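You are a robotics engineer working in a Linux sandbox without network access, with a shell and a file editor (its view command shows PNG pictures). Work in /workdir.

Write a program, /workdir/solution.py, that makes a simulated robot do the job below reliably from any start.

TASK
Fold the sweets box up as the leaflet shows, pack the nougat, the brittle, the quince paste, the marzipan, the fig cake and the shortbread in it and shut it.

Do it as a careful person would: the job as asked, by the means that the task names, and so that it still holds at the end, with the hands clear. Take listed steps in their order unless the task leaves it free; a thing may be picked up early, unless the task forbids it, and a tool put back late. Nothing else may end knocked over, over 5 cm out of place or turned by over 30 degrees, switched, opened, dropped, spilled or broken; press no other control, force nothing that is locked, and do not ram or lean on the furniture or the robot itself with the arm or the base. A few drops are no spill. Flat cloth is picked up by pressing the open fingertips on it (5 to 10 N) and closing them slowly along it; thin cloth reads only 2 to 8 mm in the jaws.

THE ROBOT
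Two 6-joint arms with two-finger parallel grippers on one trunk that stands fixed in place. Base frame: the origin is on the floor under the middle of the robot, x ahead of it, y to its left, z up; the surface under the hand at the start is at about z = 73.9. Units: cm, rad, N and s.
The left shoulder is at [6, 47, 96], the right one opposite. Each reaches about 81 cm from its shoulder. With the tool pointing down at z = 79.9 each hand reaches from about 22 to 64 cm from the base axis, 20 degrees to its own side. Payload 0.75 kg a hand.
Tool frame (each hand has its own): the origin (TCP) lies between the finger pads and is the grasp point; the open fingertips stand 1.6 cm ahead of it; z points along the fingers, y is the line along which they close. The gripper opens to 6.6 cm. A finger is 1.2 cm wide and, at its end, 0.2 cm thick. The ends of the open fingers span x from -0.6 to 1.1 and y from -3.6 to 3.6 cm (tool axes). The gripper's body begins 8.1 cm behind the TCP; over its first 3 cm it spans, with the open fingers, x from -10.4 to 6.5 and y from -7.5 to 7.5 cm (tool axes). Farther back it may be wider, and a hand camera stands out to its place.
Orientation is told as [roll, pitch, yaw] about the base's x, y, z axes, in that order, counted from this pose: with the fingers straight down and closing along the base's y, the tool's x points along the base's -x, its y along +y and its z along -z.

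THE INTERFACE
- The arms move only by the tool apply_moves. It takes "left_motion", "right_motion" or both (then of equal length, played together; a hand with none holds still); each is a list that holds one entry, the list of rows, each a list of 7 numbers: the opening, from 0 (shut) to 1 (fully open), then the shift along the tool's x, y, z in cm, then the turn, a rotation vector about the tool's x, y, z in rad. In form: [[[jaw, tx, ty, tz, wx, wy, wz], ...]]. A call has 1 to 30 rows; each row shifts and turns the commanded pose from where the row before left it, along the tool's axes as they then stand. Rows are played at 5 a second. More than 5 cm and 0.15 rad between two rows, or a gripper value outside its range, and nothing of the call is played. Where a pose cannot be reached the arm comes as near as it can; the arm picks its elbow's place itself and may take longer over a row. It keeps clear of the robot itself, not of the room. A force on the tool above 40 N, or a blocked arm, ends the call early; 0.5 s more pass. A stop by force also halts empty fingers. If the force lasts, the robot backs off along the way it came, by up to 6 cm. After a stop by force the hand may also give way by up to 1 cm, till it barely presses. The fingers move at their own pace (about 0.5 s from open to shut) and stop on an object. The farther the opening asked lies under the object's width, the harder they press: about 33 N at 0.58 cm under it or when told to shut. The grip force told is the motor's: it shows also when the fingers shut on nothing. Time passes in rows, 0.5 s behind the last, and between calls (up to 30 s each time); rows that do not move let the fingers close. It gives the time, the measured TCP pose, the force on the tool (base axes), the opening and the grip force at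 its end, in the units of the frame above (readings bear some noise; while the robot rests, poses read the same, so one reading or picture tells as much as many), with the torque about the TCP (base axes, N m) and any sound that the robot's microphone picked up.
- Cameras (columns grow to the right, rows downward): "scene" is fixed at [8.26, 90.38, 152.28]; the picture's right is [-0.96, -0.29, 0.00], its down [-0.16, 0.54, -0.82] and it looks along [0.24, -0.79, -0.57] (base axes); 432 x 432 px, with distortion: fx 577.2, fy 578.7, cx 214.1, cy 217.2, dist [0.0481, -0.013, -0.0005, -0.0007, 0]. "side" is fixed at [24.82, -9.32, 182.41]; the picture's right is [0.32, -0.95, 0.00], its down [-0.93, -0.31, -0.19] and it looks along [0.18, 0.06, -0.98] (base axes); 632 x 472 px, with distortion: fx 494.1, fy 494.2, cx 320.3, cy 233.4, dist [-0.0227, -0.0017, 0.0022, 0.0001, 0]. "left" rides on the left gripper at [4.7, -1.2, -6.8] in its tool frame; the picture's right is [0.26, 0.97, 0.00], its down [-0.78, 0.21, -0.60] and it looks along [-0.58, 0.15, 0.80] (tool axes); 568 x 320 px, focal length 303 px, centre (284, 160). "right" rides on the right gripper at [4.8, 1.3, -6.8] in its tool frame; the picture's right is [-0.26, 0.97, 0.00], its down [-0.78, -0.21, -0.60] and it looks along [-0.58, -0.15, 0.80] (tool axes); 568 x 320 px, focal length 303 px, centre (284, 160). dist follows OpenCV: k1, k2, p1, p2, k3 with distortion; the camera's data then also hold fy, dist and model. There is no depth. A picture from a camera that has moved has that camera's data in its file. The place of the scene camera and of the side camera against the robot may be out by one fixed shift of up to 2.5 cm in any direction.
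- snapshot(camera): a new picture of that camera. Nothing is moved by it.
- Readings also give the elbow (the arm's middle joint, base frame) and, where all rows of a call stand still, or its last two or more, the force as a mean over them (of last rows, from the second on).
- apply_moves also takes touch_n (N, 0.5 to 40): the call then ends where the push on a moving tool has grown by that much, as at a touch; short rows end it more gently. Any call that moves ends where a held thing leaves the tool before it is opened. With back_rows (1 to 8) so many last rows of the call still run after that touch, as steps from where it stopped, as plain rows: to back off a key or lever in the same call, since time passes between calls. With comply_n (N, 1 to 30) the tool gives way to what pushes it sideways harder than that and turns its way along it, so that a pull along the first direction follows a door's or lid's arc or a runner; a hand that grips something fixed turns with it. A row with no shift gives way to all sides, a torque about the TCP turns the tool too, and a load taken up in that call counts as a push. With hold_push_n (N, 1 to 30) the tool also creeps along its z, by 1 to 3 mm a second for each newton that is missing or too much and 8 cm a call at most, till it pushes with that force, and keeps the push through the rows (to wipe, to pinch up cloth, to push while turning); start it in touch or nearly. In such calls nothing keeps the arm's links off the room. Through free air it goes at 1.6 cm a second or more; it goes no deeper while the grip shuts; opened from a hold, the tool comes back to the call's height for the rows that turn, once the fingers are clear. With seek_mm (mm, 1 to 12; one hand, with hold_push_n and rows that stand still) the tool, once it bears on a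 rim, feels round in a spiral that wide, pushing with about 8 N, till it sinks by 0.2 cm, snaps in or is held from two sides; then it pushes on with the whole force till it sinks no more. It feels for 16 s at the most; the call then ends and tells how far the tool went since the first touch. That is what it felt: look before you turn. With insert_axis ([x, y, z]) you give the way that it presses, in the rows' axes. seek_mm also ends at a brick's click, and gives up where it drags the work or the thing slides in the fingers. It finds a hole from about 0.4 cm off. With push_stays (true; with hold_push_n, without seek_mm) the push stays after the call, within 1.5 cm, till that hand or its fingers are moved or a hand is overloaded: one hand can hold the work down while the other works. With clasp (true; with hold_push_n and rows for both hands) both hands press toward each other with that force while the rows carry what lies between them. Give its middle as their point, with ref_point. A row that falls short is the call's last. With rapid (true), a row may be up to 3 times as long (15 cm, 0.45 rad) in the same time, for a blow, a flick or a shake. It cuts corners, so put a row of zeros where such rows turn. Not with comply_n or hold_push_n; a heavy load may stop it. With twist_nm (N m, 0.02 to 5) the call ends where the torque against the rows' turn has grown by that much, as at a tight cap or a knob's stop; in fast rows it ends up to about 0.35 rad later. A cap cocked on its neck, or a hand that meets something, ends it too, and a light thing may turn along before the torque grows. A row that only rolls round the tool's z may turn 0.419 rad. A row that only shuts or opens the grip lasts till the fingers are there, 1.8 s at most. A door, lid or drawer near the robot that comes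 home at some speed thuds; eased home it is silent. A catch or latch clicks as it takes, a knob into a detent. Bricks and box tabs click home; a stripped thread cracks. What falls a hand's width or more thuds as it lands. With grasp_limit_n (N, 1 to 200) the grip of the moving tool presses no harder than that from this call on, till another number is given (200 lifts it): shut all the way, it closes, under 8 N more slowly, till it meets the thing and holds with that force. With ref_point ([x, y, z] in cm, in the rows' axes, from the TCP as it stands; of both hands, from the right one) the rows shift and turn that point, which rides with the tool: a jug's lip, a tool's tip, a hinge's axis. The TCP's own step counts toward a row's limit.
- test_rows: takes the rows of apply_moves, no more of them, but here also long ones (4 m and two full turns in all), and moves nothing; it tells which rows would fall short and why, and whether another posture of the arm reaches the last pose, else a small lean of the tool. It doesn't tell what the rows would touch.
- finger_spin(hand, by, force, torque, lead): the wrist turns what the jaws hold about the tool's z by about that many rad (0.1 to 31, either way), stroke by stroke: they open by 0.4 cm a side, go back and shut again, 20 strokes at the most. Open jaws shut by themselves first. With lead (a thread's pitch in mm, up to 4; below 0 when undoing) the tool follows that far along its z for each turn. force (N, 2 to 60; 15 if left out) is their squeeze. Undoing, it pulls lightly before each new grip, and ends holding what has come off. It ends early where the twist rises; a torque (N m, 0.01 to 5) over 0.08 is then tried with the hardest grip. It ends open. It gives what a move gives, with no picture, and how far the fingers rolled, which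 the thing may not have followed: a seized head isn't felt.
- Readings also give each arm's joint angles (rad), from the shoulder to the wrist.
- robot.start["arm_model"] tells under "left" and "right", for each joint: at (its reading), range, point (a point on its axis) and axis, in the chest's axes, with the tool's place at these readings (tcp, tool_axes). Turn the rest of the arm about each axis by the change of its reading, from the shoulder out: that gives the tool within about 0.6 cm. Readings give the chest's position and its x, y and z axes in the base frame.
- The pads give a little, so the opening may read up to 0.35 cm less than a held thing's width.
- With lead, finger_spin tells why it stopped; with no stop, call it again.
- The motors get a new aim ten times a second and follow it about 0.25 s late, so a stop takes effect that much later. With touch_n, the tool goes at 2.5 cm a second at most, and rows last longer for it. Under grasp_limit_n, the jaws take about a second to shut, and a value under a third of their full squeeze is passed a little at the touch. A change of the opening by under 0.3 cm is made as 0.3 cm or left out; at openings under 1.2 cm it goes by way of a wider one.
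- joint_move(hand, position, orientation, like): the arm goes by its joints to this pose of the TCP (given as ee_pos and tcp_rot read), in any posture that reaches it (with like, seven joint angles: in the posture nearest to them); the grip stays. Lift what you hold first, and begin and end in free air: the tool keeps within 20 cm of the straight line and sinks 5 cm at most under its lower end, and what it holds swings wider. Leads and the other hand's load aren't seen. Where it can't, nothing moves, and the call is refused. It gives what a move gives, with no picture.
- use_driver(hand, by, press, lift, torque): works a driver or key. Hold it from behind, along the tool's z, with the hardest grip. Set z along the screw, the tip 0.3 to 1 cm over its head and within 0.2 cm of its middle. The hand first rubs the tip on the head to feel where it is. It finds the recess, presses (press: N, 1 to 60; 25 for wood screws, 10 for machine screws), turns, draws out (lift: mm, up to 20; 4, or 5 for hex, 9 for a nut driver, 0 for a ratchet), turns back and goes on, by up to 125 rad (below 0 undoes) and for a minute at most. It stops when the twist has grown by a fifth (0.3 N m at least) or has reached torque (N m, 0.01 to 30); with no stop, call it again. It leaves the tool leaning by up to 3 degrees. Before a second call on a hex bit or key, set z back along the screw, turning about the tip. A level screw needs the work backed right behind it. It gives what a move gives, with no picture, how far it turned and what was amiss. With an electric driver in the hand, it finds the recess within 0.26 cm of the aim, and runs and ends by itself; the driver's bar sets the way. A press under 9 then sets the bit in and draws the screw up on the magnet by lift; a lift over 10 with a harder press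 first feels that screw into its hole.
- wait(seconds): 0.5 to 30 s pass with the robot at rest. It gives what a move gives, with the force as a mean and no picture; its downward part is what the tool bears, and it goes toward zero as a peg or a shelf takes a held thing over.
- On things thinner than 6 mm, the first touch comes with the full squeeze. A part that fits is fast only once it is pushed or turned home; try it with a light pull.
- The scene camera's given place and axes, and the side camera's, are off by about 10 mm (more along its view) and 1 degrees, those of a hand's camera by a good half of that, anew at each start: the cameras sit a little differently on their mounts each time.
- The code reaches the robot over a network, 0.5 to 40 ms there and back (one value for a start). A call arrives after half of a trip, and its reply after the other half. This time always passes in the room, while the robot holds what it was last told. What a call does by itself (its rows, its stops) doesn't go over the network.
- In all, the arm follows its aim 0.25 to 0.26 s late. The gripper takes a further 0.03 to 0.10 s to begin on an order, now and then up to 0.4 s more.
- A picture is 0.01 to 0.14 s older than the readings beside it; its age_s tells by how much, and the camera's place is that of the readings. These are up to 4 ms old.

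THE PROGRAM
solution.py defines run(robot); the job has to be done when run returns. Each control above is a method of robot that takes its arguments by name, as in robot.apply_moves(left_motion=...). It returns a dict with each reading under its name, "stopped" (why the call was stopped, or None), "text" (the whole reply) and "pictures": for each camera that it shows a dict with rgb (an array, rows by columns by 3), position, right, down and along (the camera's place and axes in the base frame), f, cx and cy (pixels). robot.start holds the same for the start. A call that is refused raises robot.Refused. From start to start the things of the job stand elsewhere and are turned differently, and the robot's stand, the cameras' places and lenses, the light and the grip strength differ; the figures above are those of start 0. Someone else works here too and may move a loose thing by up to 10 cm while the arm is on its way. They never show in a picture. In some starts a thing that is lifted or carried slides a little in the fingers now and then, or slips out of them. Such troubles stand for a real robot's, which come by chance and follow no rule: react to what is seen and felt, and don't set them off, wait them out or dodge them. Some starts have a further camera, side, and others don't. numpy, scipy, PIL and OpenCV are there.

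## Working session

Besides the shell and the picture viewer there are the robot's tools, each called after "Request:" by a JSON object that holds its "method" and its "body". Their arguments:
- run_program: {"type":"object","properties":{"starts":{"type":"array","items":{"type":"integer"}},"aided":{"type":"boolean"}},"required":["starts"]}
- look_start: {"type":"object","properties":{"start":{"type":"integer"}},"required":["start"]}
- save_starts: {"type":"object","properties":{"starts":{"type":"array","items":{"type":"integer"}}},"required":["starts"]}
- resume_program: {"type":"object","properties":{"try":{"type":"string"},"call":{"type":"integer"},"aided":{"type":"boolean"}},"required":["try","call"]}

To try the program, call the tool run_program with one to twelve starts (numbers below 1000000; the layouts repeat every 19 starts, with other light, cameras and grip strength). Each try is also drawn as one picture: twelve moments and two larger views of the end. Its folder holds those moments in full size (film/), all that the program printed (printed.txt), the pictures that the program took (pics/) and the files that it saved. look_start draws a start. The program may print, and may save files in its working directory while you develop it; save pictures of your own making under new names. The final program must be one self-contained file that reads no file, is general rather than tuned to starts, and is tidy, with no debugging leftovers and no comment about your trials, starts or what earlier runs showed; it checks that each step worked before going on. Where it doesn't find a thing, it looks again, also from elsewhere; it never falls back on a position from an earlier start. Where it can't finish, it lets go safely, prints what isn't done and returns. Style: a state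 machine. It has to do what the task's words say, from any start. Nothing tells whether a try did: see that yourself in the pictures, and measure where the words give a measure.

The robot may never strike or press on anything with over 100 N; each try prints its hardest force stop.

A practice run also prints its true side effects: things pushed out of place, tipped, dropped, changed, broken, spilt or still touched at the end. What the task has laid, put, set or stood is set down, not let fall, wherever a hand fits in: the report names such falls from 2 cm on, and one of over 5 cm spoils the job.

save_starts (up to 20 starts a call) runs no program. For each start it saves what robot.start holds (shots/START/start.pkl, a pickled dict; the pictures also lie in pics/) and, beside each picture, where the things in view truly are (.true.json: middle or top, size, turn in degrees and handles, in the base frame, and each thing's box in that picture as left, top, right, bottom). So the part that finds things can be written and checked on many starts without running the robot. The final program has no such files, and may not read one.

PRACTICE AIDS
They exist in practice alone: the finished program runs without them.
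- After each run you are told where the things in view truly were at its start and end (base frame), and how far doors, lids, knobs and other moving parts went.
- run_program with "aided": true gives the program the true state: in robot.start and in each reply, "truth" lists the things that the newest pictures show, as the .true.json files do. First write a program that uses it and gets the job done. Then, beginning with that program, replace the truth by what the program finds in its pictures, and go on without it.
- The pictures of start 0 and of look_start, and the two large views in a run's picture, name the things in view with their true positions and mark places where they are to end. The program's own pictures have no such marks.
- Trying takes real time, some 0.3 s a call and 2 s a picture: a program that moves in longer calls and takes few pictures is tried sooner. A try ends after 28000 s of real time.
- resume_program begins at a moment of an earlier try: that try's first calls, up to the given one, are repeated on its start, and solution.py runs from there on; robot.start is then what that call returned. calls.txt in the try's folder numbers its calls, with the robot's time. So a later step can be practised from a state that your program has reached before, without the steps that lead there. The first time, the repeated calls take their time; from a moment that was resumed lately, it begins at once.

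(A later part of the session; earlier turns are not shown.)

```bash
cd /workdir; sed -n 622,775p runs/112_start1016/dbg.txt | cut -c1-250
```

```text
=== ('shut',) call 575 sim 868 real 2064 at 23:03:17 pics 82
576 870s hover.rise l[-4.7 28.3 12.5]e[ 0.2 -0.4  0.5] F[ 0  0 -3] j0.0 g19.9 
577 872s jump.swing l[ 0.1  8.4 12.5] F[-2  3  2] j0.0 g20.2 
578 873s hover.hover l[0.2 8.4 8.4]e[ 0.3 -0.3  0.5] F[-1  3  2] j0.0 g20.4 
579 874s hover.trim l[-0.   8.6  8.1]e[ 0.  -0.2  0.2] F[ 0 -2  2] j0.0 g19.7 
580 874s hover.trim l[-0.1  8.7  7.9]e[-0.1 -0.  -0. ] F[0 0 0] j0.0 g19.7 
581 876s g.press l[0.1 8.8 5. ]e[ 0.1  0.1 -0.4] F[ 1 -1 13] j0.0 g19.9 
582 878s jump.swing r[ -9.3 -33.6  25.8] F[4 1 1] j6.59 g0.0 
   fit 583 q0.74 n241 d1.3 x=32.8 y=-14.8 y=13.9 bw=1.8 l=24.7 | TRUE [33.0, -14.9] 14.0 t0 fw=89 wt=92 iw=87 f=71 ns=90 nfe=90 fs=90 ffe=90
584 879s hover.rise r[ -9.3 -33.7  25.8]e[-0.2  0.1  0.2] F[ 4 -1  1] j0.0 g21.5 
585 881s jump.swing r[ -0.  -40.5  21.7] F[-4  3  1] j0.0 g21.5 
586 882s shut.hover r[ -0.  -40.3   6.3]e[-0.1  0.1 -0.2] F[-4  2  2] j0.0 g21.5 
587 883s hover.trim r[  0.  -40.5   6.5]e[ 0.  -0.1 -0. ] F[ 0  0 -3] j0.0 g21.0 
588 888s _run_code.shut r[  0.7 -10.6   5.1]e[ 0.7 -0.1  0.8] F[ 4 -3  2] j0.0 g21.2 
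589 891s _run_code.shut r[ 0.9 -7.4  6.7]e[0.8 0.2 1. ] F[1 0 5] j6.52 g0.1 
590 893s _run_code.shut l[ 0.1 13.8  6.8]e[ 0.1 -0.2 -0.2] F[ 2 -4 -4] j0.0 g19.4 
591 894s <genexpr>.tuck r[ 0.8 -7.4  6.6]e[0.8 0.2 1. ] F[3 0 5] j6.52 g0.0 
592 895s tuck.hover l[ 0.1 12.3 11.6]e[ 0.1  0.  -0.2] F[ 0  0 -4] j0.0 g19.5 
593 896s hover.trim l[ 0.1 12.3 11.8]e[0.1 0.  0. ] F[ 0 -1 -5] j0.0 g20.2 
594 900s tuck.together l[0.2 7.9 5.5]e[0.1 0.1 0.1] F[-1  1  2] j0.0 g20.1 r[ 0.8 -7.   6.3]e[0.7 0.4 1.1] F[-1 -4  5] j6.59 g0.6 
595 901s <genexpr>.tuck r[ 0.7 -6.9  6.1]e[0.7 0.5 1.1] F[-4 -4 15] j6.55 g0.0 
596 902s <genexpr>.tuck l[-0.1 11.3  7.9]e[-0.1 -0.1  0. ] F[ 2 -5 -4] j0.0 g19.3 
597 904s <genexpr>.tuck r[ 0.8 -7.   6.1]e[0.7 0.4 1.5] F[-6 -7 22] j6.55 g0.1 
598 905s hover.hover l[0.8 8.4 7.9]e[ 0.5  1.2 -0.5] F[-11  26  11] j0.0 g19.9 
599 906s hover.trim l[0.8 8.1 6.9]e[ 0.6  0.9 -1.5] F[-7 20 -2] j0.0 g20.3 
600 906s hover.trim l[0.8 8.1 6.9]e[ 0.6  0.9 -1.5] F[-4 17 -8] j0.0 g20.2 
601 908s g.press l[0.4 7.8 5. ]e[ 0.3  0.5 -0.4] F[ 1  7 14] j0.0 g20.4 
602 917s <genexpr>.press_lid 
603 918s <genexpr>.press_lid r[ 1.3 -8.5  6.8]e[ 1.6 -0.7  1.1] F[ 6 -6 12] j6.59 g1.0 
604 921s <genexpr>.press_lid l[-1. 18. 17.]e[-0.6 -1.6  1.6] F[ 2 -3 -2] j0.0 g20.3 
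605 925s <genexpr>.press_lid 
606 926s picture.rise l[-1.  18.2 17. ]e[-0.7 -1.4  1.6] F[ 2 -4 -2] j6.59 g0.0 
607 928s jump.swing l[-9.1 13.7 25.3] F[-3  9 -3] j6.59 g0.1 
   fit 608 q0.68 n209 d1.1 x=34.1 y=-15.4 y=15.5 bw=88.1 l=71.2 | TRUE [33.0, -15.6] 16.0 t0 bw=90 l=67 ns=90 nbe=90 nw=94 fs=90 fbe=90 fw=93
609 930s <genexpr>.tuck r[ 0.1 -6.9  6.7]e[-0.   0.5  1.1] F[-10  -4  21] j6.43 g0.1 
610 931s hover.rise l[-9.8 14.9 25.3]e[-0.9 -1.   1.1] F[-3  9 -3] j0.0 g20.8 
611 934s jump.swing l[-1.3 11.1 13.3] F[ 2 -5 -3] j0.0 g21.1 
612 934s tuck.hover l[-1.3 11.2 13.3]e[-0.9 -1.4  1.6] F[ 3 -5 -3] j0.0 g21.4 
613 935s hover.trim l[-0.2 12.  12.4]e[-0.1 -0.4  0.7] F[ 1 -1  0] j0.0 g21.3 
614 936s hover.trim l[-0.2 12.2 11.8]e[-0.2 -0.1  0.1] F[0 0 2] j0.0 g21.5 
615 940s tuck.together l[0.3 7.5 5.1]e[ 0.2  0.3 -0.3] F[1 2 1] j0.0 g20.7 r[ 0.3 -6.7  6.5]e[0.1 0.7 1.2] F[-7 -7 17] j6.52 g0.1 
616 941s <genexpr>.tuck r[ 0.3 -6.6  6.1]e[0.1 0.7 1.2] F[-7 -6 22] j6.51 g0.1 
617 943s <genexpr>.tuck l[-0.1 11.4  7.6]e[-0.1 -0.  -0.2] F[ 2 -5 -3] j0.0 g21.0 
618 944s <genexpr>.tuck r[ 0.3 -6.5  5.8]e[0.1 0.7 1.1] F[-8 -3 21] j6.51 g0.1 
619 945s hover.hover l[0.6 8.3 7.4]e[ 0.3  1.1 -1. ] F[-8 19  5] j0.0 g21.2 
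620 946s hover.trim l[0.7 8.  7.7]e[ 0.5  0.8 -0.7] F[-6 17 -2] j0.0 g21.3 
621 947s hover.trim l[-1.1  6.3  9.2]e[-0.8 -1.3  0.8] F[ 0 -1 -3] j0.0 g21.6 
622 948s g.press l[-1.   6.7  5.7]e[-0.8 -0.9  0.3] F[ 3 -7 10] j0.0 g21.6 
623 957s <genexpr>.press_lid 
624 958s <genexpr>.press_lid r[ 0.8 -7.8  6.7]e[ 0.9 -0.1  1.1] F[ 1 -3 10] j6.55 g0.0 
625 961s <genexpr>.press_lid l[-0.6 18.3 16.7]e[-0.3 -1.2  1.3] F[ 1 -4 -2] j0.0 g21.6 
626 966s <genexpr>.press_lid 
627 966s picture.rise l[-0.7 18.5 16.6]e[-0.5 -1.   1.2] F[ 1 -3  0] j6.59 g0.1 
628 969s jump.swing l[-8.7 13.6 24.9] F[-3  9 -2] j6.59 g0.0 
   fit 629 q0.69 n208 d1.0 x=35.3 y=-16.0 y=16.6 bw=88.2 l=73.1 | TRUE [34.3, -16.2] 17.0 t0 bw=91 l=68 ns=90 nbe=103 nw=94 fs=89 fbe=103 fw=93
630 970s <genexpr>.tuck r[-0.  -6.9  6.7]e[-0.2  0.5  1.1] F[-10  -6  20] j6.43 g0.1 
631 971s hover.rise l[-9.4 14.8 24.9]e[-0.5 -0.9  0.7] F[-3  7 -3] j0.0 g21.4 
632 974s jump.swing l[-1.  11.2 12.8] F[ 3 -4 -3] j0.0 g22.1 
633 975s tuck.hover l[-1.  11.2 12.9]e[-0.7 -1.3  1.2] F[ 3 -5 -2] j0.0 g22.0 
634 975s hover.trim l[-0.1 12.  12.1]e[-0.1 -0.4  0.4] F[0 0 1] j0.0 g22.2 
635 976s hover.trim l[-0.1 12.3 11.8]e[-0.1 -0.   0. ] F[ 0 -1  1] j0.0 g21.8 
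636 980s tuck.together l[0.1 6.8 5.8]e[ 0.  -0.   0.4] F[1 0 4] j0.0 g22.3 r[ 0.6 -6.8  6.3]e[0.4 0.6 1. ] F[-1 -4  8] j6.57 g0.0 
637 982s <genexpr>.tuck r[ 0.6 -6.7  5.9]e[0.5 0.6 1. ] F[-3 -4 14] j6.52 g0.1 
638 983s <genexpr>.tuck l[-0.  11.5  7.7]e[-0.1  0.1 -0.2] F[ 2 -5 -4] j0.0 g21.7 
639 984s <genexpr>.tuck r[ 0.6 -7.   5.7]e[0.6 0.3 1. ] F[-1 -1 14] j6.51 g0.1 
640 985s hover.hover l[-0.2  7.6  8.3]e[-0.3  0.1 -0.1] F[-2  4  0] j0.0 g22.1 
641 986s hover.trim l[-0.1  7.3  8.4]e[-0.1 -0.1  0. ] F[-3  6  1] j0.0 g21.7 
642 987s hover.trim l[0.2 7.3 8.4]e[ 0.2  0.  -0. ] F[ 3 -5 -1] j0.0 g22.4 
643 989s g.press l[0.2 7.5 5.4]e[0.1 0.2 0. ] F[ 3 -8 13] j0.0 g22.0 
644 997s <genexpr>.press_lid 
645 999s <genexpr>.press_lid r[ 0.  -7.3  6.1]e[-0.   0.1  0.4] F[ 0 -1  2] j6.57 g0.1 
646 1001s <genexpr>.press_lid l[ 0.5 19.2 15.5]e[0.5 0.  0.1] F[ 2 -4 -2] j0.0 g22.4 
647 1006s <genexpr>.press_lid 
648 1007s picture.rise l[ 0.4 19.4 15.5]e[0.4 0.1 0.1] F[ 3 -4 -1] j6.59 g0.0 
649 1010s jump.swing l[-7.4 14.3 24.1] F[-3 10 -3] j6.59 g0.2 
   fit 650 q0.73 n279 d1.0 x=35.1 y=-16.0 y=18.6 bw=84.3 l=76.5 | TRUE [34.8, -16.0] 18.0 t0 bw=87 l=74 ns=90 nbe=90 nw=93 fs=89 fbe=90 fw=93
651 1016s _run_code.shut r[ -0.  -30.   12.1]e[-0.  -0.1 -0. ] F[-5  2  1] j0.0 g22.0 
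!!! shut: the lid does not stay shut
652 1017s let_go.release r[ -0.1 -33.8  13.9]e[-0.  -0.2  0.1] F[-4  2  1] j0.0 g21.7 
653 1018s let_go.rise r[ -0.1 -33.8  23.9]e[-0.  -0.2 -0.1] F[ 1  0 -3] j0.0 g21.7 
654 1020s jump.swing r[-12.2 -29.7  24.4] F[3 0 0] j0.0 g21.9 
655 1023s jump.swing l[14.1 50.5 20.4] F[ 4 -2  1] j6.59 g0.1 
=== ('shut',) call 655 sim 1023 real 2505 at 23:10:39 pics 86
656 1024s picture.rise r[-12.3 -29.6  34.5]e[-0.1 -0.   0.1] F[-2  0 -3] j6.59 g0.1 
657 1026s jump.swing r[-13.3 -39.5  37.7] F[-3  1 -2] j6.59 g0.1 
   fit 658 q0.74 n248 d0.7 x=34.5 y=-15.8 y=18.3 bw=54.6 l=57.4 | TRUE [34.7, -15.7] 18.0 t0 l=57 f=7 nw=93 ffe=90
659 1027s hover.rise l[14.3 50.3 20.4]e[0.3 0.4 0.4] F[ 3  0 -2] j0.0 g21.6 
660 1030s jump.swing l[-0.   8.7 12.1] F[-2  4  2] j0.0 g21.4 
661 1030s hover.hover l[-0.2  8.8  8. ]e[-0.2  0.   0.1] F[-2  3  2] j0.0 g22.4 
662 1031s hover.trim l[0.1 8.6 7.9]e[ 0.1 -0.1  0. ] F[-1  3  3] j0.0 g21.7 
663 1032s hover.trim l[0.1 8.7 7.7]e[ 0.1  0.  -0.2] F[ 0  0 -3] j0.0 g21.5 
664 1034s g.press l[0.  8.9 4.9]e[-0.   0.2 -0.4] F[ 1 -2 12] j0.0 g22.0 
665 1035s jump.swing r[-13.3 -39.6  37.9] F[4 0 3] j6.59 g0.0 
   fit 666 q0.77 n255 d0.7 x=34.5 y=-15.9 y=18.4 bw=55.2 l=56.7 | TRUE [34.7, -15.7] 18.0 t0 fw=89 wt=92 iw=87 l=57 ns=90 nfe=90 fs=89 ffe=90
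667 1036s hover.rise r[-13.4 -39.5  37.9]e[-0.2 -0.   0.3] F[ 3 -1  3] j0.0 g22.1 
668 1038s jump.swing r[ -0.1 -33.9  33.5] F[-5  3 -1] j0.0 g21.9 
669 1040s shut.hover r[ -0.2 -33.8  13.2]e[-0.2  0.   0. ] F[0 1 1] j0.0 g21.7 
670 1040s hover.trim r[  0.1 -34.   13.1]e[ 0.1 -0.  -0.1] F[-5  2  1] j0.0 g21.9 
671 1041s hover.trim r[  0.  -33.9  13.1]e[ 0.  0. -0.] F[ 5 -2 -2] j0.0 g21.9 
672 1046s _run_code.shut r[  0.4 -10.3   4.6]e[0.4 0.2 0.3] F[ 5 -2 -4] j0.0 g22.2 
673 1049s _run_code.shut r[ 0.3 -7.3  5.8]e[0.3 0.2 0.2] F[ 0  0 -2] j6.57 g0.2 
674 1050s _run_code.shut l[-0.  13.8  6.9]e[ 0.  -0.2 -0.1] F[ 2 -4 -4] j0.0 g22.0 
675 1052s <genexpr>.tuck r[ 0.3 -7.4  5.9]e[0.3 0.2 0.2] F[ 0  0 -2] j6.57 g0.1 
676 1052s tuck.hover l[ 0.1 12.3 11.5]e[ 0.1 -0.  -0.3] F[ 0 -1 -5] j0.0 g22.4 
677 1053s hover.trim l[ 0.1 12.2 11.7]e[ 0.1 -0.  -0.1] F[ 3 -5 -3] j0.0 g21.5 
678 1054s hover.trim l[-0.  12.4 11.7]e[-0.1  0.1 -0. ] F[ 4 -4 -3] j0.0 g21.6 
679 1058s tuck.together l[0.3 8.  5.7]e[0.3 0.2 0.3] F[0 1 3] j0.0 g21.8 r[ 0.8 -7.3  6.1]e[0.7 0.3 0.8] F[ 2 -5  0] j6.59 g1.0 
680 1060s <genexpr>.tuck r[ 0.9 -7.3  6.2]e[0.9 0.2 1.3] F[-1 -2  3] j6.52 g0.1 stopped in row 5 (right hand): the force on the tool changed by as much as was asked; the commanded pose now lies on the row's line, as far along as the tool got stopped 
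681 1061s tuck.together l[ 0.  12.4  9.8]e[ 0.2 -0.4  1.2] F[ 2 -5 -3] j0.0 g21.7 r[ 1.  -7.2  6.9]e[0.9 0.6 1.3] F[ 3  1 12] j6.47 g0.0 
682 1062s <genexpr>.tuck r[ 1.  -7.2  6.9]e[0.9 0.6 1.3] F[ 0 -1 12] j6.48 g0.0 
683 1063s tuck.hover l[ 0.1 11.9 13. ]e[ 0.2 -0.3  1.2] F[ 0  0 -3] j0.0 g22.1 
684 1064s hover.trim l[-0.1 12.1 12.3]e[-0.  -0.2  0.5] F[-1  0  2] j0.0 g22.1 
685 1065s hover.trim l[ 0.1 12.3 11.9]e[0.1 0.1 0.1] F[0 0 2] j0.0 g22.2 
686 1069s tuck.together l[0.2 7.5 5.7]e[0.2 0.2 0.2] F[-3  4  7] j0.0 g21.9 r[ 1.2 -6.8  6.6]e[1.  0.9 1.3] F[ 3 -2  4] j6.57 g0.5 
687 1070s <genexpr>.tuck r[ 1.1 -6.5  6.2]e[0.8 1.  1.3] F[-3 -4 10] j6.52 g0.1 
688 1072s <genexpr>.tuck l[-0.1 11.5  7.6]e[-0.1  0.1 -0.2] F[ 2 -5 -4] j0.0 g22.0 
689 1073s <genexpr>.tuck r[ 1.  -6.7  6. ]e[0.9 0.7 1.3] F[-2 -1  9] j6.52 g0.0 
690 1074s hover.hover l[-0.2  7.6  8.4]e[-0.3  0.2 -0.1] F[-2  6  2] j0.0 g22.1 
691 1075s hover.trim l[-0.1  7.4  8.4]e[-0.1 -0.  -0. ] F[-3  5  1] j0.0 g21.5 
692 1076s hover.trim l[0.1 7.3 8.5]e[ 0.1 -0.   0.1] F[ 1 -1 -2] j0.0 g22.0 
693 1078s g.press l[0.1 7.5 5.3]e[ 0.   0.2 -0.1] F[ 2 -7 13] j0.0 g22.1 
694 1086s <genexpr>.press_lid 
695 1087s <genexpr>.press_lid r[ 0.8 -7.   6.9]e[0.6 0.6 1.2] F[2 0 6] j6.52 g0.2 
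696 1090s <genexpr>.press_lid l[ 0.  19.4 15.5]e[0.  0.  0.1] F[ 0 -4 -2] j0.0 g21.6 
697 1095s <genexpr>.press_lid 
698 1096s picture.rise l[ 0.  19.6 15.4]e[-0.1  0.2  0. ] F[ 1 -3 -2] j6.59 g0.0 
699 1098s jump.swing l[-7.7 14.5 23.2] F[-2 10 -2] j6.59 g0.0 
   fit 700 q0.64 n219 d1.7 x=35.7 y=-15.4 y=20.4 bw=66.2 l=112.1 | TRUE [35.6, -16.7] 19.0 t0 bw=88 l=92 ns=90 nbe=89 nw=93 fs=90 fbe=89 fw=93
   fit 700 q0.65 n224 d1.8 x=35.7 y=-15.3 y=20.1 bw=60.6 l=117.3 | TRUE [35.6, -16.7] 19.0 t0 bw=88 l=92 ns=90 nbe=89 nw=93 fs=90 fbe=89 fw=93
701 1100s jump.swing l[-2.4 17.8 23. ] F[  5 -10   2] j6.59 g0.0 
   fit 702 q0.76 n239 d1.3 x=35.7 y=-16.4 y=18.8 bw=80.1 l=97.4 | TRUE [35.6, -16.7] 19.0 t0 bw=88 l=92 ns=90 nbe=89 nw=93 fs=90 fbe=89 fw=93
703 1102s _run_code.shut r[ -0.9 -12.3  20.3]e[0.1 0.3 0.6] F[ 1  1 -2] j6.55 g0.0 
=== ('check',) call 703 sim 1102 real 2745 at 23:14:38 pics 90
704 1103s let_go.rise r[ -1.  -12.3  24.6]e[-0.1  0.2  0.6] F[ 1  1 -2] j6.55 g0.1 
705 1104s jump.swing r[-12.7 -28.9  24.4] F[ 4 -1  1] j6.55 g0.0 
706 1106s jump.swing l[13.5 50.9 19.9] F[ 3 -2 -1] j6.59 g0.0 
707 1108s jump.swing l[-7.9 14.5 23.1] F[ 2 -3  2] j6.59 g0.1 
   fit 708 q0.60 n260 d0.9 x=36.0 y=-16.7 y=20.0 bw=79.6 l=59.3 | TRUE [35.6, -16.8] 19.0 t0 fw=89 wt=92 iw=87 l=62 f=-7 ns=90 nfe=90 nw=93
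   fit 708 q0.59 n259 d0.9 x=36.0 y=-16.7 y=20.0 bw=79.0 l=59.9 | TRUE [35.6, -16.8] 19.0 t0 fw=89 wt=92 iw=87 l=62 f=-7 ns=90 nfe=90 nw=93
709 1110s jump.swing l[-2.5 17.8 22.9] F[ 4 -9  1] j6.59 g0.0 
   fit 710 q0.74 n236 d1.3 x=35.8 y=-16.7 y=18.9 bw=78.3 l=67.6 | TRUE [35.6, -16.8] 19.0 t0 fw=89 wt=92 iw=87 l=62 f=-7 nfe=90 nw=93 ffe=90
!!! The lid does not look shut.
711 1112s jump.swing l[13.6 51.2 19.9] F[ 4 -2  0] j6.59 g0.0 
=== end call 711 sim 1112 real 2763 at 23:14:57
```

```bash
cd /workdir; sed -n 648,705p runs/112_start1007/dbg.txt | cut -c1-250; cat dev/pics.py
```

```text
=== ('shut',) call 602 sim 915 real 2197 at 23:05:31 pics 81
603 916s hover.rise l[-4.5 28.4 12.6]e[ 0.1 -0.3  0.6] F[ 0 -1 -4] j0.0 g19.3 
604 918s jump.swing l[ 0.   8.6 12.8] F[-2  3  2] j0.0 g19.6 
605 919s hover.hover l[0.2 8.6 8.9]e[ 0.2 -0.1  1.1] F[-1  2  2] j0.0 g19.3 
606 920s hover.trim l[0.1 8.7 8. ]e[0.1 0.  0.1] F[-2  4  1] j0.0 g19.3 
607 920s hover.trim l[0.1 8.7 7.9]e[0.1 0.  0. ] F[-3  3  2] j0.0 g19.1 
608 922s g.press l[0.1 8.8 5. ]e[ 0.   0.1 -0.4] F[ 3 -1 13] j0.0 g19.7 
609 924s jump.swing r[ -9.  -33.1  26. ] F[4 0 0] j6.6 g0.0 
   fit 610 q0.79 n264 d1.3 x=32.6 y=-14.7 y=13.5 bw=0.3 l=27.0 | TRUE [33.0, -14.3] 14.0 t0 fw=89 wt=90 iw=89 f=70 ns=89 nfe=90 fs=89 ffe=90
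611 925s hover.rise r[ -9. -33.  26.]e[0.1 0.1 0.3] F[4 0 2] j0.0 g18.5 
612 927s jump.swing r[  0.1 -40.5  21.7] F[-4  3  0] j0.0 g18.3 
613 928s shut.hover r[  0.2 -40.4   6.4]e[ 0.2 -0.1 -0.2] F[-4  3  3] j0.0 g18.0 
614 929s hover.trim r[  0.1 -40.4   6.3]e[ 0.1 -0.  -0.2] F[ 4 -2 -4] j0.0 g18.4 
615 930s hover.trim r[  0.  -40.3   6.5]e[-0.   0.1 -0.1] F[ 5 -2 -4] j0.0 g18.2 
616 935s _run_code.shut r[  0.3 -10.4   5.2]e[0.3 0.  0.8] F[ 2 -6  4] j0.0 g18.3 
617 938s _run_code.shut r[ 0.1 -7.6  6.1]e[ 0.2 -0.1  0.4] F[-1 -2  4] j6.56 g0.1 
618 940s _run_code.shut l[-0.1 13.8  6.8]e[-0.1 -0.2 -0.2] F[ 1 -4 -4] j0.0 g19.5 
619 941s <genexpr>.tuck r[ 0.1 -7.5  5.9]e[ 0.2 -0.1  0.3] F[ 1  0 -1] j6.56 g0.5 
620 942s tuck.hover l[ 0.2 12.3 11.5]e[ 0.2  0.  -0.3] F[ 0  0 -4] j0.0 g19.4 
621 942s hover.trim l[ 0.1 12.3 11.8]e[ 0.1 -0.   0. ] F[ 3 -4 -4] j0.0 g19.6 
622 943s hover.trim l[-0.1 12.4 11.7]e[-0.1  0.  -0. ] F[ 2 -4 -2] j0.0 g19.8 
623 947s tuck.together l[0.1 7.9 5.4]e[0.  0.1 0. ] F[0 2 2] j0.0 g19.4 r[ 0.1 -7.   5.8]e[0.  0.3 0.5] F[-3 -4  2] j6.6 g1.2 
624 948s <genexpr>.tuck r[ 0.1 -6.9  5.5]e[0.1 0.3 0.6] F[-5 -4 10] j6.56 g0.0 
625 950s <genexpr>.tuck l[-0.3 11.4  7.8]e[-0.3 -0.1 -0.1] F[ 2 -4 -4] j0.0 g19.7 
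626 951s <genexpr>.tuck r[-0.  -7.1  4.8]e[-0.1  0.   0.1] F[-2 -1  4] j6.6 g0.7 
627 952s hover.hover l[-0.2  7.5  8.4]e[-0.3  0.1 -0. ] F[-3  4  2] j0.0 g19.3 
628 953s hover.trim l[-0.1  7.3  8.4]e[-0.1 -0.1  0. ] F[-2  5  1] j0.0 g19.7 
629 954s hover.trim l[-0.2  7.3  8.4]e[-0.2 -0.1 -0. ] F[0 0 1] j0.0 g19.7 
630 956s g.press l[-0.2  7.9  4.6]e[-0.3  0.5 -0.8] F[ 2 -5 13] j0.0 g19.8 
631 964s <genexpr>.press_lid 
632 966s <genexpr>.press_lid r[-0.2 -7.4  5.6]e[-0.2 -0.  -0.1] F[ 4  2 -3] j6.56 g0.0 
633 968s <genexpr>.press_lid l[-0.1 19.2 15.7]e[-0.1 -0.2  0.3] F[ 2 -3 -2] j0.0 g19.6 
634 973s <genexpr>.press_lid 
635 974s picture.rise l[-0.2 19.3 15.7]e[-0.2 -0.1  0.3] F[ 1 -2 -2] j6.56 g0.0 
636 977s jump.swing l[-8.5 13.3 23.2] F[-3  9 -2] j6.56 g0.1 
   fit 637 q0.74 n247 d4.9 x=33.3 y=-14.2 y=13.5 bw=84.1 l=142.4 | TRUE [32.9, -14.1] 14.0 t0 bw=88 l=92 ns=90 nbe=92 nw=91 fs=90 fbe=92 fw=94
638 978s jump.swing l[-3.8 17.  23. ] F[ 3 -9  2] j6.56 g0.2 
   fit 639 q0.70 n163 d11.2 x=33.0 y=-14.3 y=13.5 bw=83.9 l=155.7 | TRUE [32.9, -14.1] 14.0 t0 bw=88 l=92 ns=90 nbe=92 nw=91 fs=90 fbe=92 fw=94
640 980s _run_code.shut r[ -0.8 -13.9  19.5]e[-0.3 -0.2 -0.1] F[ 1  0 -3] j6.56 g0.0 
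=== ('check',) call 640 sim 980 real 2357 at 23:08:11 pics 84
641 981s let_go.rise r[ -0.8 -13.8  23.9]e[-0.3 -0.1 -0.1] F[ 0 -1 -4] j6.56 g0.0 
642 982s jump.swing r[ -8.  -32.6  24.2] F[4 0 0] j6.56 g0.1 
643 984s jump.swing l[10.9 49.  20.5] F[ 5 -3 -1] j6.56 g0.0 
644 986s jump.swing l[-8.8 13.2 23.2] F[-3  9 -2] j6.56 g0.0 
   fit 645 q0.78 n272 d5.5 x=33.4 y=-14.4 y=13.5 bw=83.1 l=152.3 | TRUE [32.9, -14.1] 14.0 t0 fw=89 wt=90 iw=89 l=92 f=88 ns=90 nfe=90 nw=91
646 988s jump.swing l[-3.9 17.  22.9] F[ 4 -8  1] j6.56 g0.1 
   fit 647 q0.73 n177 d10.8 x=33.0 y=-14.3 y=13.5 bw=83.6 l=162.9 | TRUE [32.9, -14.1] 14.0 t0 fw=89 wt=90 iw=89 l=92 f=88 nfe=90 nw=91 ffe=90
648 990s jump.swing l[10.8 48.9 20.5] F[ 4 -2  2] j6.56 g0.1 
=== end call 648 sim 990 real 2370 at 23:08:24
"""python3 dev/pics.py run:call ... -> view/a.png"""
import sys,pickle,glob,cv2,numpy as np
ims=[]
for a in sys.argv[1:]:
    r,c=a.split(':'); d=glob.glob(f'/workdir/runs/{r}')[0]
    for k in c.split(','):
        im=pickle.load(open(f'{d}/snaps/{k}.pkl','rb'))['pic']['rgb'].copy(); cv2.putText(im,f'{r}:{k}',(4,14),0,.5,(255,0,0),1); ims.append(im)
while len(ims)%2: ims.append(ims[0]*0)
cv2.imwrite('/workdir/view/a.png',np.vstack([np.hstack(ims[i:i+2]) for i in range(0,len(ims),2)])[...,::-1])
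```

```bash
cd /workdir; python3 dev/pics.py 112_start1016:583,608,629,650 112_start1007:610,637
```

```text
(no output)
```

View /workdir/view/a.png

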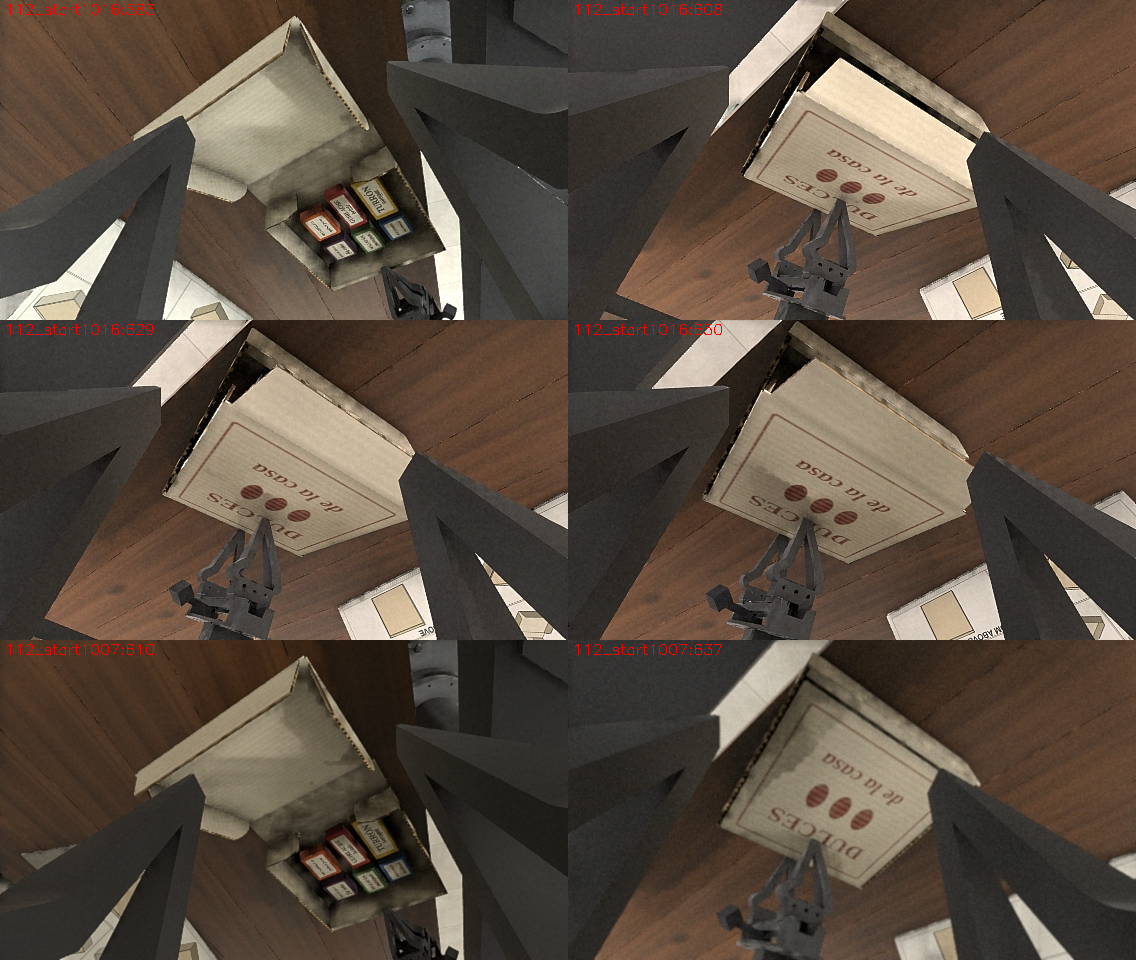

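```bash
cd /workdir; grep -n "===\|!!!\|calibrated" runs/112_start1019/dbg.txt | cut -c1-260 | head -70; grep -h "calibrated" runs/1[01]*/dbg.txt | cut -c1-200
```

```text
1:=== ('survey',) call 0 sim 0 real 0 at 22:28:51 pics 0
20:   calibrated [3, 6] 11 [ 35.34 -22.47 -12.36] | TRUE [35.3, -22.0] -12.0 t0  [ 0.8  0.4 -0.7 -0.7 -1.3 -2.9] [-1.1 -0.6  1.4  2.4 -1.3  4.3]
21:!!! survey: the views of the blank do not agree
24:=== ('survey',) call 31 sim 36 real 61 at 22:29:51 pics 13
42:   calibrated [3, 6] 11 [ 36.3  -22.1  -11.53] | TRUE [35.3, -22.0] -12.0 t0  [ 0.1  0.4 -0.8 -0.7 -1.3 -3. ] [-1.3  0.7 -0.9  1.9 -0.2  3.3]
43:!!! survey: the views of the blank do not agree
46:=== ('survey',) call 62 sim 72 real 115 at 22:30:45 pics 26
64:   calibrated [0, 5] 10 [ 36.31 -22.05 -11.61] | TRUE [35.3, -22.0] -12.0 t0  [ 0.   0.3 -0.6 -0.6 -1.3 -3.1] [ 0. -0.  0.  0.  0.  0.]
65:!!! survey: the views of the blank do not agree
68:=== ('survey',) call 91 sim 107 real 174 at 22:31:44 pics 38
87:   calibrated [5, 6] 11 [ 35.77 -22.3  -11.99] | TRUE [35.3, -22.0] -12.0 t0  [ 0.5  0.4 -0.6 -0.6 -1.4 -2.9] [-1.5 -0.3  0.4  2.6 -0.7  3.3]
88:=== ('bring', 'near side') call 120 sim 140 real 226 at 22:32:37 pics 51
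107:=== ('raise_ear', 'near') call 138 sim 165 real 276 at 22:33:27 pics 53
130:=== ('fold_side', 'near') call 160 sim 192 real 334 at 22:34:25 pics 55
144:=== ('turn_ear', 'near', 'back') call 173 sim 221 real 403 at 22:35:34 pics 56
163:=== ('turn_ear', 'near', 'front') call 191 sim 254 real 480 at 22:36:51 pics 60
188:=== ('bring', 'far side') call 215 sim 292 real 577 at 22:38:27 pics 64
201:=== ('raise_ear', 'far') call 227 sim 309 real 610 at 22:39:01 pics 65
243:=== ('fold_side', 'far') call 268 sim 360 real 744 at 22:41:15 pics 68
260:=== ('turn_ear', 'far', 'back') call 284 sim 392 real 838 at 22:42:49 pics 71
276:=== ('turn_ear', 'far', 'front') call 299 sim 419 real 916 at 22:44:07 pics 73
297:=== ('bring', 'curling') call 319 sim 453 real 1008 at 22:45:39 pics 75
311:=== ('tip',) call 332 sim 471 real 1045 at 22:46:16 pics 76
324:=== ('curl',) call 344 sim 494 real 1090 at 22:47:00 pics 77
331:!!! curl: apply_moves ended early: out of reach
338:=== ('curl',) call 356 sim 511 real 1115 at 22:47:25 pics 77
376:=== ('crease',) call 393 sim 558 real 1213 at 22:49:04 pics 82
391:=== ('bring', 'front') call 407 sim 585 real 1282 at 22:50:13 pics 83
392:=== ('roll_in',) call 407 sim 585 real 1282 at 22:50:13 pics 83
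471:=== ('click',) call 478 sim 668 real 1520 at 22:54:11 pics 94
472:=== ('bring', 'lid') call 478 sim 668 real 1520 at 22:54:11 pics 94
485:=== ('raise_lid', 'flat') call 490 sim 685 real 1552 at 22:54:42 pics 95
505:=== ('lift_wing', 'far wing') call 509 sim 714 real 1630 at 22:56:00 pics 97
524:=== ('lift_wing', 'near wing') call 527 sim 744 real 1724 at 22:57:35 pics 101
537:=== ('press', 'flap') call 539 sim 767 real 1793 at 22:58:44 pics 102
550:=== ('press', 'far wing') call 551 sim 791 real 1863 at 22:59:53 pics 103
565:=== ('press', 'near wing') call 565 sim 818 real 1945 at 23:01:15 pics 104
580:=== ('raise_lid', 'folded') call 579 sim 842 real 2012 at 23:02:23 pics 105
594:=== ('pack', 'nougat') call 592 sim 865 real 2071 at 23:03:22 pics 106
624:=== ('pack', 'brittle') call 614 sim 894 real 2125 at 23:04:16 pics 111
644:=== ('pack', 'quince paste') call 631 sim 919 real 2175 at 23:05:06 pics 114
664:!!! pack quince paste: the quince paste is not in its place
669:=== ('pack', 'quince paste') call 652 sim 951 real 2231 at 23:06:02 pics 117
708:!!! pack quince paste: the quince paste is not to be seen
711:=== ('pack', 'quince paste') call 666 sim 966 real 2259 at 23:06:30 pics 123
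750:!!! pack quince paste: the quince paste is not to be seen
753:=== ('pack', 'quince paste') call 680 sim 981 real 2285 at 23:06:56 pics 129
754:=== end call 680 sim 981 real 2285 at 23:06:56
   calibrated [6, 6] 12 [ 49.47 -20.3   -0.55] | TRUE [49.6, -19.9] 0.0 t0  [ 1.2  0.5 -0.9 -2.1 -0.3  2.2] [ 1.8  0.1 -0.  -5.8  0.9 -0.3]
   calibrated [5, 6] 11 [ 35.64 -22.17 -12.14] | TRUE [35.3, -22.0] -12.0 t0  [ 0.5  0.1 -0.3 -0.7 -1.4 -3.6] [-1.3  0.1 -0.   2.5 -0.6  4.2]
   calibrated [5, 6] 11 [ 38.7  -20.32  26.12] | TRUE [38.4, -20.3] 26.0 t0  [-0.2 -0.4  0.3  0.8 -0.6  0.7] [-1.3 -0.1 -0.1  3.4  0.1 -1.4]
   calibrated [6, 6] 12 [ 47.08 -24.7  -21.25] | TRUE [47.1, -24.2] -21.0 t0  [-0.2  0.2 -0.6  1.9 -0.9  1.5] [-0.8  0.3 -0.6  0.5  2.1  2.8]
   calibrated [5, 6] 12 [ 49.55 -20.33  -0.59] | TRUE [49.6, -19.9] 0.0 t0  [ 1.1  0.6 -1.  -2.1 -0.2  1.8] [ 1.7  0.1 -0.1 -5.8  1.  -0.4]
   calibrated [5, 5] 11 [ 37.94 -21.13 -27.84] | TRUE [38.0, -21.1] -27.0 t0  [ 0.8  0.5 -0.2 -2.7  0.2 -1.7] [-0.5  0.2 -0.2  1.1  0.7 -0.1]
   calibrated [5, 6] 11 [ 41.15 -16.43  31.66] | TRUE [41.0, -16.4] 32.0 t0  [ 0.9  0.6 -0.5 -3.2 -0.  -2.1] [-0.8 -0.3  0.3  1.7  0.2  1.9]
   calibrated [3, 6] 11 [ 35.34 -22.47 -12.36] | TRUE [35.3, -22.0] -12.0 t0  [ 0.8  0.4 -0.7 -0.7 -1.3 -2.9] [-1.1 -0.6  1.4  2.4 -1.3  4.3]
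   calibrated [3, 6] 11 [ 36.3  -22.1  -11.53] | TRUE [35.3, -22.0] -12.0 t0  [ 0.1  0.4 -0.8 -0.7 -1.3 -3. ] [-1.3  0.7 -0.9  1.9 -0.2  3.3]
   calibrated [0, 5] 10 [ 36.31 -22.05 -11.61] | TRUE [35.3, -22.0] -12.0 t0  [ 0.   0.3 -0.6 -0.6 -1.3 -3.1] [ 0. -0.  0.  0.  0.  0.]
   calibrated [5, 6] 11 [ 35.77 -22.3  -11.99] | TRUE [35.3, -22.0] -12.0 t0  [ 0.5  0.4 -0.6 -0.6 -1.4 -2.9] [-1.5 -0.3  0.4  2.6 -0.7  3.3]
```

```bash
cd /workdir; awk "/'pack', 'quince/{f=1} f" runs/112_start1019/dbg.txt | cut -c1-200 | head -60
```

```text
=== ('pack', 'quince paste') call 631 sim 919 real 2175 at 23:05:06 pics 114
   sweet 631 quince paste [ 28.5 -20.1   0.3] 101 s0.09 err [-13.9 -28.7] -88 tilt 0
632 920s picture.rise l[-0.  19.9 11.4]e[ 0.2 -0.3  0.6] F[ 3 -4 -4] j6.55 g0.1 
633 923s jump.swing l[10.1 19.8  9.4] F[-4  5  0] j6.55 g0.1 
   sweet 634 quince paste [43.3  8.5  0. ] 8 s0.89 err [ 0.9 -0.1] -1 tilt 0
635 925s jump.swing l[15.4 20.5  8.2] F[ 4 -6 -3] j6.55 g0.0 
636 926s close_in.hover l[15.4 20.5  3.8]e[ 0.2 -0.1  0.5] F[-3  4  2] j6.55 g0.0 
637 927s hover.trim l[15.3 20.4  3.3]e[ 0.1 -0.2  0. ] F[-1  0  2] j6.55 g0.1 
638 927s hover.trim l[15.1 20.7  3. ]e[-0.1  0.2 -0.3] F[ 1 -2  0] j6.55 g0.1 
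   sweet 639 quince paste [43.7  8.6  0. ] 8 s0.61 err [ 1.3 -0. ] -1 tilt 0
640 929s _run_code.pack l[15.2 20.6  0.7]e[-0.1 -0.   0.1] F[-2  5  2] j6.55 g0.0 
641 932s _run_code.pack l[15.3 20.4  0.7]e[ 0.1 -0.1  0.1] F[0 3 1] j3.59 g3.3 
642 937s _run_code.pack l[ 4.8 -2.7  3. ]e[-0.1  0.2 -0.4] F[-5  8  3] j3.59 g3.6 
643 938s pack.trim l[ 4.8 -2.9  3. ]e[-0.   0.  -0.4] F[ 5 -8 -3] j3.59 g3.2 
644 939s pack.trim l[ 4.7 -2.7  2.8]e[-0.1  0.1 -0.6] F[  7 -11  -5] j3.59 g3.5 
645 940s _run_code.pack l[ 4.8 -2.9  1.1]e[0.  0.  0.4] F[-2  4  2] j3.59 g3.4 
646 944s _run_code.pack l[ 5.1 21.2 11.2]e[0.3 0.1 0.6] F[ 2 -4 -1] j4.6 g0.1 
647 944s jump.swing r[ -8.1 -20.   25.9] F[ 0  0 -1] j6.59 g0.1 
   fit 648 q0.84 n206 d0.2 x=32.4 y=-14.7 y=11.2 | TRUE [32.1, -14.9] 12.0 t0 fw=89 wt=92 iw=87 l=28 f=70 nfe=90 nw=100 ffe=90
   sweet 648 quince paste [ 37.6 -16.4   0.3] 101 s0.19 err [ 0.3 -0.4] 0 tilt 0
!!! pack quince paste: the quince paste is not in its place
649 946s jump.swing r[ -6.  -32.7  23.9] F[-4  0 -1] j6.59 g0.0 
650 948s let_go.release l[ 4.7 23.9 13.9]e[-0.1  0.   0.4] F[ 3 -4 -3] j6.59 g0.1 
651 949s let_go.rise l[ 4.6 24.1 20.4]e[-0.2  0.2  0.4] F[ 0  0 -4] j6.59 g0.1 
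652 951s jump.swing l[ 9.3 49.7 20.5] F[ 4 -1  0] j6.59 g0.1 
=== ('pack', 'quince paste') call 652 sim 951 real 2231 at 23:06:02 pics 117
653 952s jump.swing r[ -8.3 -20.1  26. ] F[3 2 0] j6.59 g0.0 
   fit 654 q0.83 n212 d0.2 x=32.4 y=-14.7 y=11.2 | TRUE [32.1, -14.9] 12.0 t0 l=28 f=70 ns=90 nbe=92 nw=100 fbe=92 fw=92
   sweet 654 quince paste [ 37.6 -16.3   0.3] 101 s0.24 err [ 0.3 -0.3] 0 tilt 0
655 954s jump.swing l[ 0.6 19.7 24.7] F[-4  6 -2] j6.59 g0.1 
   sweet 656 nougat [43.6 17.2  0. ] 182 s0.13 err [15.7 36.4] 81 tilt 0
   sweet 656 brittle [38.9 42.5  0. ] 43 s0.06 err [ 6.3 60.5] -59 tilt 0
   sweet 656 quince paste [ 38.2 -16.4   0. ] 101 s0.71 err [ 0.9 -0.4] 0 tilt 0
   sweet 656 marzipan [42.7 17.1  0. ] 0 s0.61 err [ 0.9 -0.2] 0 tilt 0
   sweet 656 fig cake [51.8  8.2  0. ] 162 s0.46 err [ 0.7 -0.1] 2 tilt 0
   sweet 656 shortbread [49.2 24.7  0. ] 26 s0.24 err [ 0.8 -0.2] 0 tilt 0
657 956s jump.swing l[ 4.  36.2 24.9] F[ 3 -4  2] j6.59 g0.0 
   sweet 658 nougat [41.8 17.1  0. ] 0 s0.15 err [13.9 36.3] 79 tilt 0
   sweet 658 brittle [29.5 29.2  0. ] 90 s0.02 err [-3.1 47.2] -12 tilt 0
   sweet 658 quince paste [49.1 24.7  0. ] 24 s0.15 err [11.8 40.7] -77 tilt 0
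   sweet 658 marzipan [42.8 17.1  0. ] 0 s0.72 err [ 1.  -0.2] 0 tilt 0
   sweet 658 fig cake [49.4 24.8  0. ] 24 s0.18 err [-1.7 16.4] 44 tilt 0
   sweet 658 shortbread [49.2 24.8  0. ] 26 s0.61 err [ 0.9 -0.1] 0 tilt 0
659 958s jump.swing l[-9.5 29.9 24.6] F[-2  4 -2] j6.59 g0.0 
   sweet 660 nougat [43.7 17.2  0. ] 182 s0.13 err [15.8 36.4] 81 tilt 0
   sweet 660 brittle [20.4  2.1  0. ] 95 s0.05 err [-12.2  20.1] -7 tilt 0
   sweet 660 quince paste [49.  24.7  0. ] 24 s0.10 err [11.7 40.7] -77 tilt 0
   sweet 660 marzipan [42.6 17.1  0. ] 0 s0.46 err [ 0.8 -0.2] 0 tilt 0
   sweet 660 fig cake [51.7  8.2  0. ] 162 s0.37 err [ 0.6 -0.1] 2 tilt 0
   sweet 660 shortbread [49.1 24.7  0. ] 24 s0.43 err [ 0.7 -0.2] -1 tilt 0
661 960s jump.swing l[14.1 25.2 24.7] F[-6  6 -2] j6.59 g0.0 
   sweet 662 nougat [42.  17.1  0. ] 180 s0.15 err [14.1 36.3] 80 tilt 0
   sweet 662 brittle [52.5 26.6  0. ] 114 s0.02 err [19.9 44.6] 12 tilt 0
   sweet 662 quince paste [42.8 17.2  0. ] 6 s0.19 err [ 5.5 33.2] 85 tilt 0
   sweet 662 marzipan [42.8 17.1  0. ] 0 s0.68 err [ 1.  -0.2] 0 tilt 0
   sweet 662 fig cake [52.1  8.1  0. ] 160 s0.69 err [ 1.  -0.2] 0 tilt 0
   sweet 662 shortbread [49.2 24.7  0. ] 26 s0.74 err [ 0.9 -0.2] 0 tilt 0
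663 963s jump.swing l[ 6.5 48.9 24.9] F[ 4 -2  2] j6.59 g0.0 
   sweet 664 nougat [49.7 25.4  0. ] 168 s0.06 err [21.8 44.6] 67 tilt 0
   sweet 664 brittle [49.8 25.6  0. ] 163 s0.08 err [17.2 43.6] 61 tilt 0
```

```bash
cd /workdir; sed -n 1,20p runs/112_start1019/dbg.txt | cut -c1-200; sed -n 324,340p runs/112_start1019/dbg.txt | cut -c1-330; python3 dev/pics.py 112_start1019:5,17,19,21,23,25,648,656
```

```text
=== ('survey',) call 0 sim 0 real 0 at 22:28:51 pics 0
3 2s jump.swing l[31.8 36.  19.7] F[ 4 -2  1] j6.59 g0.0 
4 3s jump.swing r[ 24.6 -17.5  28.8] F[3 4 2] j6.59 g0.0 
6 5s jump.swing r[-4.2 16.6 14.5] F[-3 -6  0] j6.59 g0.0 
- joint_move REFUSED it found no way there; nothing moved
- joint_move REFUSED it found no way there; nothing moved
8 8s jump.swing r[  2.2 -41.1  10.5] F[ 3 -4 -3] j6.59 g0.1 
10 11s jump.swing r[ -3.  -28.7  16.6] F[ 0  1 -3] j6.59 g0.0 
12 14s jump.swing r[-21.4  16.2  11.7] F[ 1 -4  2] j6.59 g0.1 
14 15s park.rise r[-21.6  16.2  13.1]e[-0.  -0.5 -0.9] F[ 0  1 -2] j6.59 g0.1 
15 18s jump.swing r[ -1.5 -26.3  23.7] F[ 5  1 -1] j6.59 g0.1 
16 19s jump.swing l[-6.2 21.3 14.8] F[-2  6  0] j6.59 g0.1 
18 22s jump.swing l[-2.4 33.6 10.1] F[ 5 -3 -1] j6.59 g0.1 
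20 24s jump.swing l[-15.5  14.2  12. ] F[-1  8 -1] j6.59 g0.0 
22 26s jump.swing l[-18.1  10.1  10.6] F[ 0 -8 -2] j6.59 g0.0 
24 29s jump.swing l[-5.2 17.8 10.4] F[-4  4  1] j6.59 g0.0 
26 30s jump.swing l[-5.1 27.7 10.5] F[ 6 -4 -2] j6.59 g0.2 
28 31s park.rise l[-5.3 27.6 12.6]e[-0.4  0.3 -1.4] F[ 0  0 -3] j6.59 g0.1 
29 32s jump.swing l[-12.4  57.   19.7] F[ 4 -2  0] j6.59 g0.0 
   calibrated [3, 6] 11 [ 35.34 -22.47 -12.36] | TRUE [35.3, -22.0] -12.0 t0  [ 0.8  0.4 -0.7 -0.7 -1.3 -2.9] [-1.1 -0.6  1.4  2.4 -1.3  4.3]
=== ('curl',) call 344 sim 494 real 1090 at 22:47:00 pics 77
345 496s hover.rise r[ -9.6 -33.5  26.1]e[-0.1 -0.1  0.3] F[3 0 1] j4.02 g0.0 
346 498s jump.swing r[-11.6  -1.   12.2] F[1 0 2] j4.02 g0.1 
347 499s pinch.hover r[-11.7  -0.9   7. ]e[0.1 0.1 0. ] F[1 0 2] j4.02 g0.0 
348 499s hover.trim r[-11.6  -1.    7. ]e[ 0.2 -0.   0. ] F[ 0 -1  1] j4.02 g0.2 
349 500s hover.trim r[-11.7  -1.    7. ]e[ 0. -0.  0.] F[-1 -2  0] j4.02 g0.0 
350 501s take_side.pinch r[-11.   -0.9   2.8]e[-0.4  0.1  0.7] F[-1 -1  2] j4.02 g0.1  right hand out of reach, approached as far as the arm can: row 3 (row 3: the arm would meet the robot's body; short by 0.6 cm and 0.0 rad)
!!! curl: apply_moves ended early: out of reach
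351 503s let_go.release r[-11.4  -0.5   7.1]e[0.5 0.4 0.5] F[ 0 -1 -5] j6.59 g0.1 
352 504s let_go.rise r[-11.8  -0.8  24.6]e[0.1 0.1 0.6] F[ 1  0 -3] j6.59 g0.1 
353 506s jump.swing r[ -5.1 -23.1  24.1] F[-2  0 -2] j6.59 g0.1 
354 508s let_go.release l[-8.9 30.3 13.4]e[-0.1 -0.3  0. ] F[ 2 -4 -3] j0.0 g25.3 
355 509s let_go.rise l[-8.8 30.8 19.8]e[-0.   0.2 -0.2] F[ 1  0 -4] j0.0 g25.8 
356 511s jump.swing l[-5.9 60.7 20.3] F[ 4 -2  0] j0.0 g26.0 
=== ('curl',) call 356 sim 511 real 1115 at 22:47:25 pics 77
357 512s jump.swing r[-11.6  12.3  25.8] F[-2 -5 -2] j6.59 g0.0 
   fit 358 q0.88 n106 d6.0 x=38.2 y=-24.9 y=0.4 fw=-0.1 iw=4.7 | TRUE [37.7, -24.7] 1.0 t0 ns=79 nfe=82 nbe=92 fs=80 ffe=82
```

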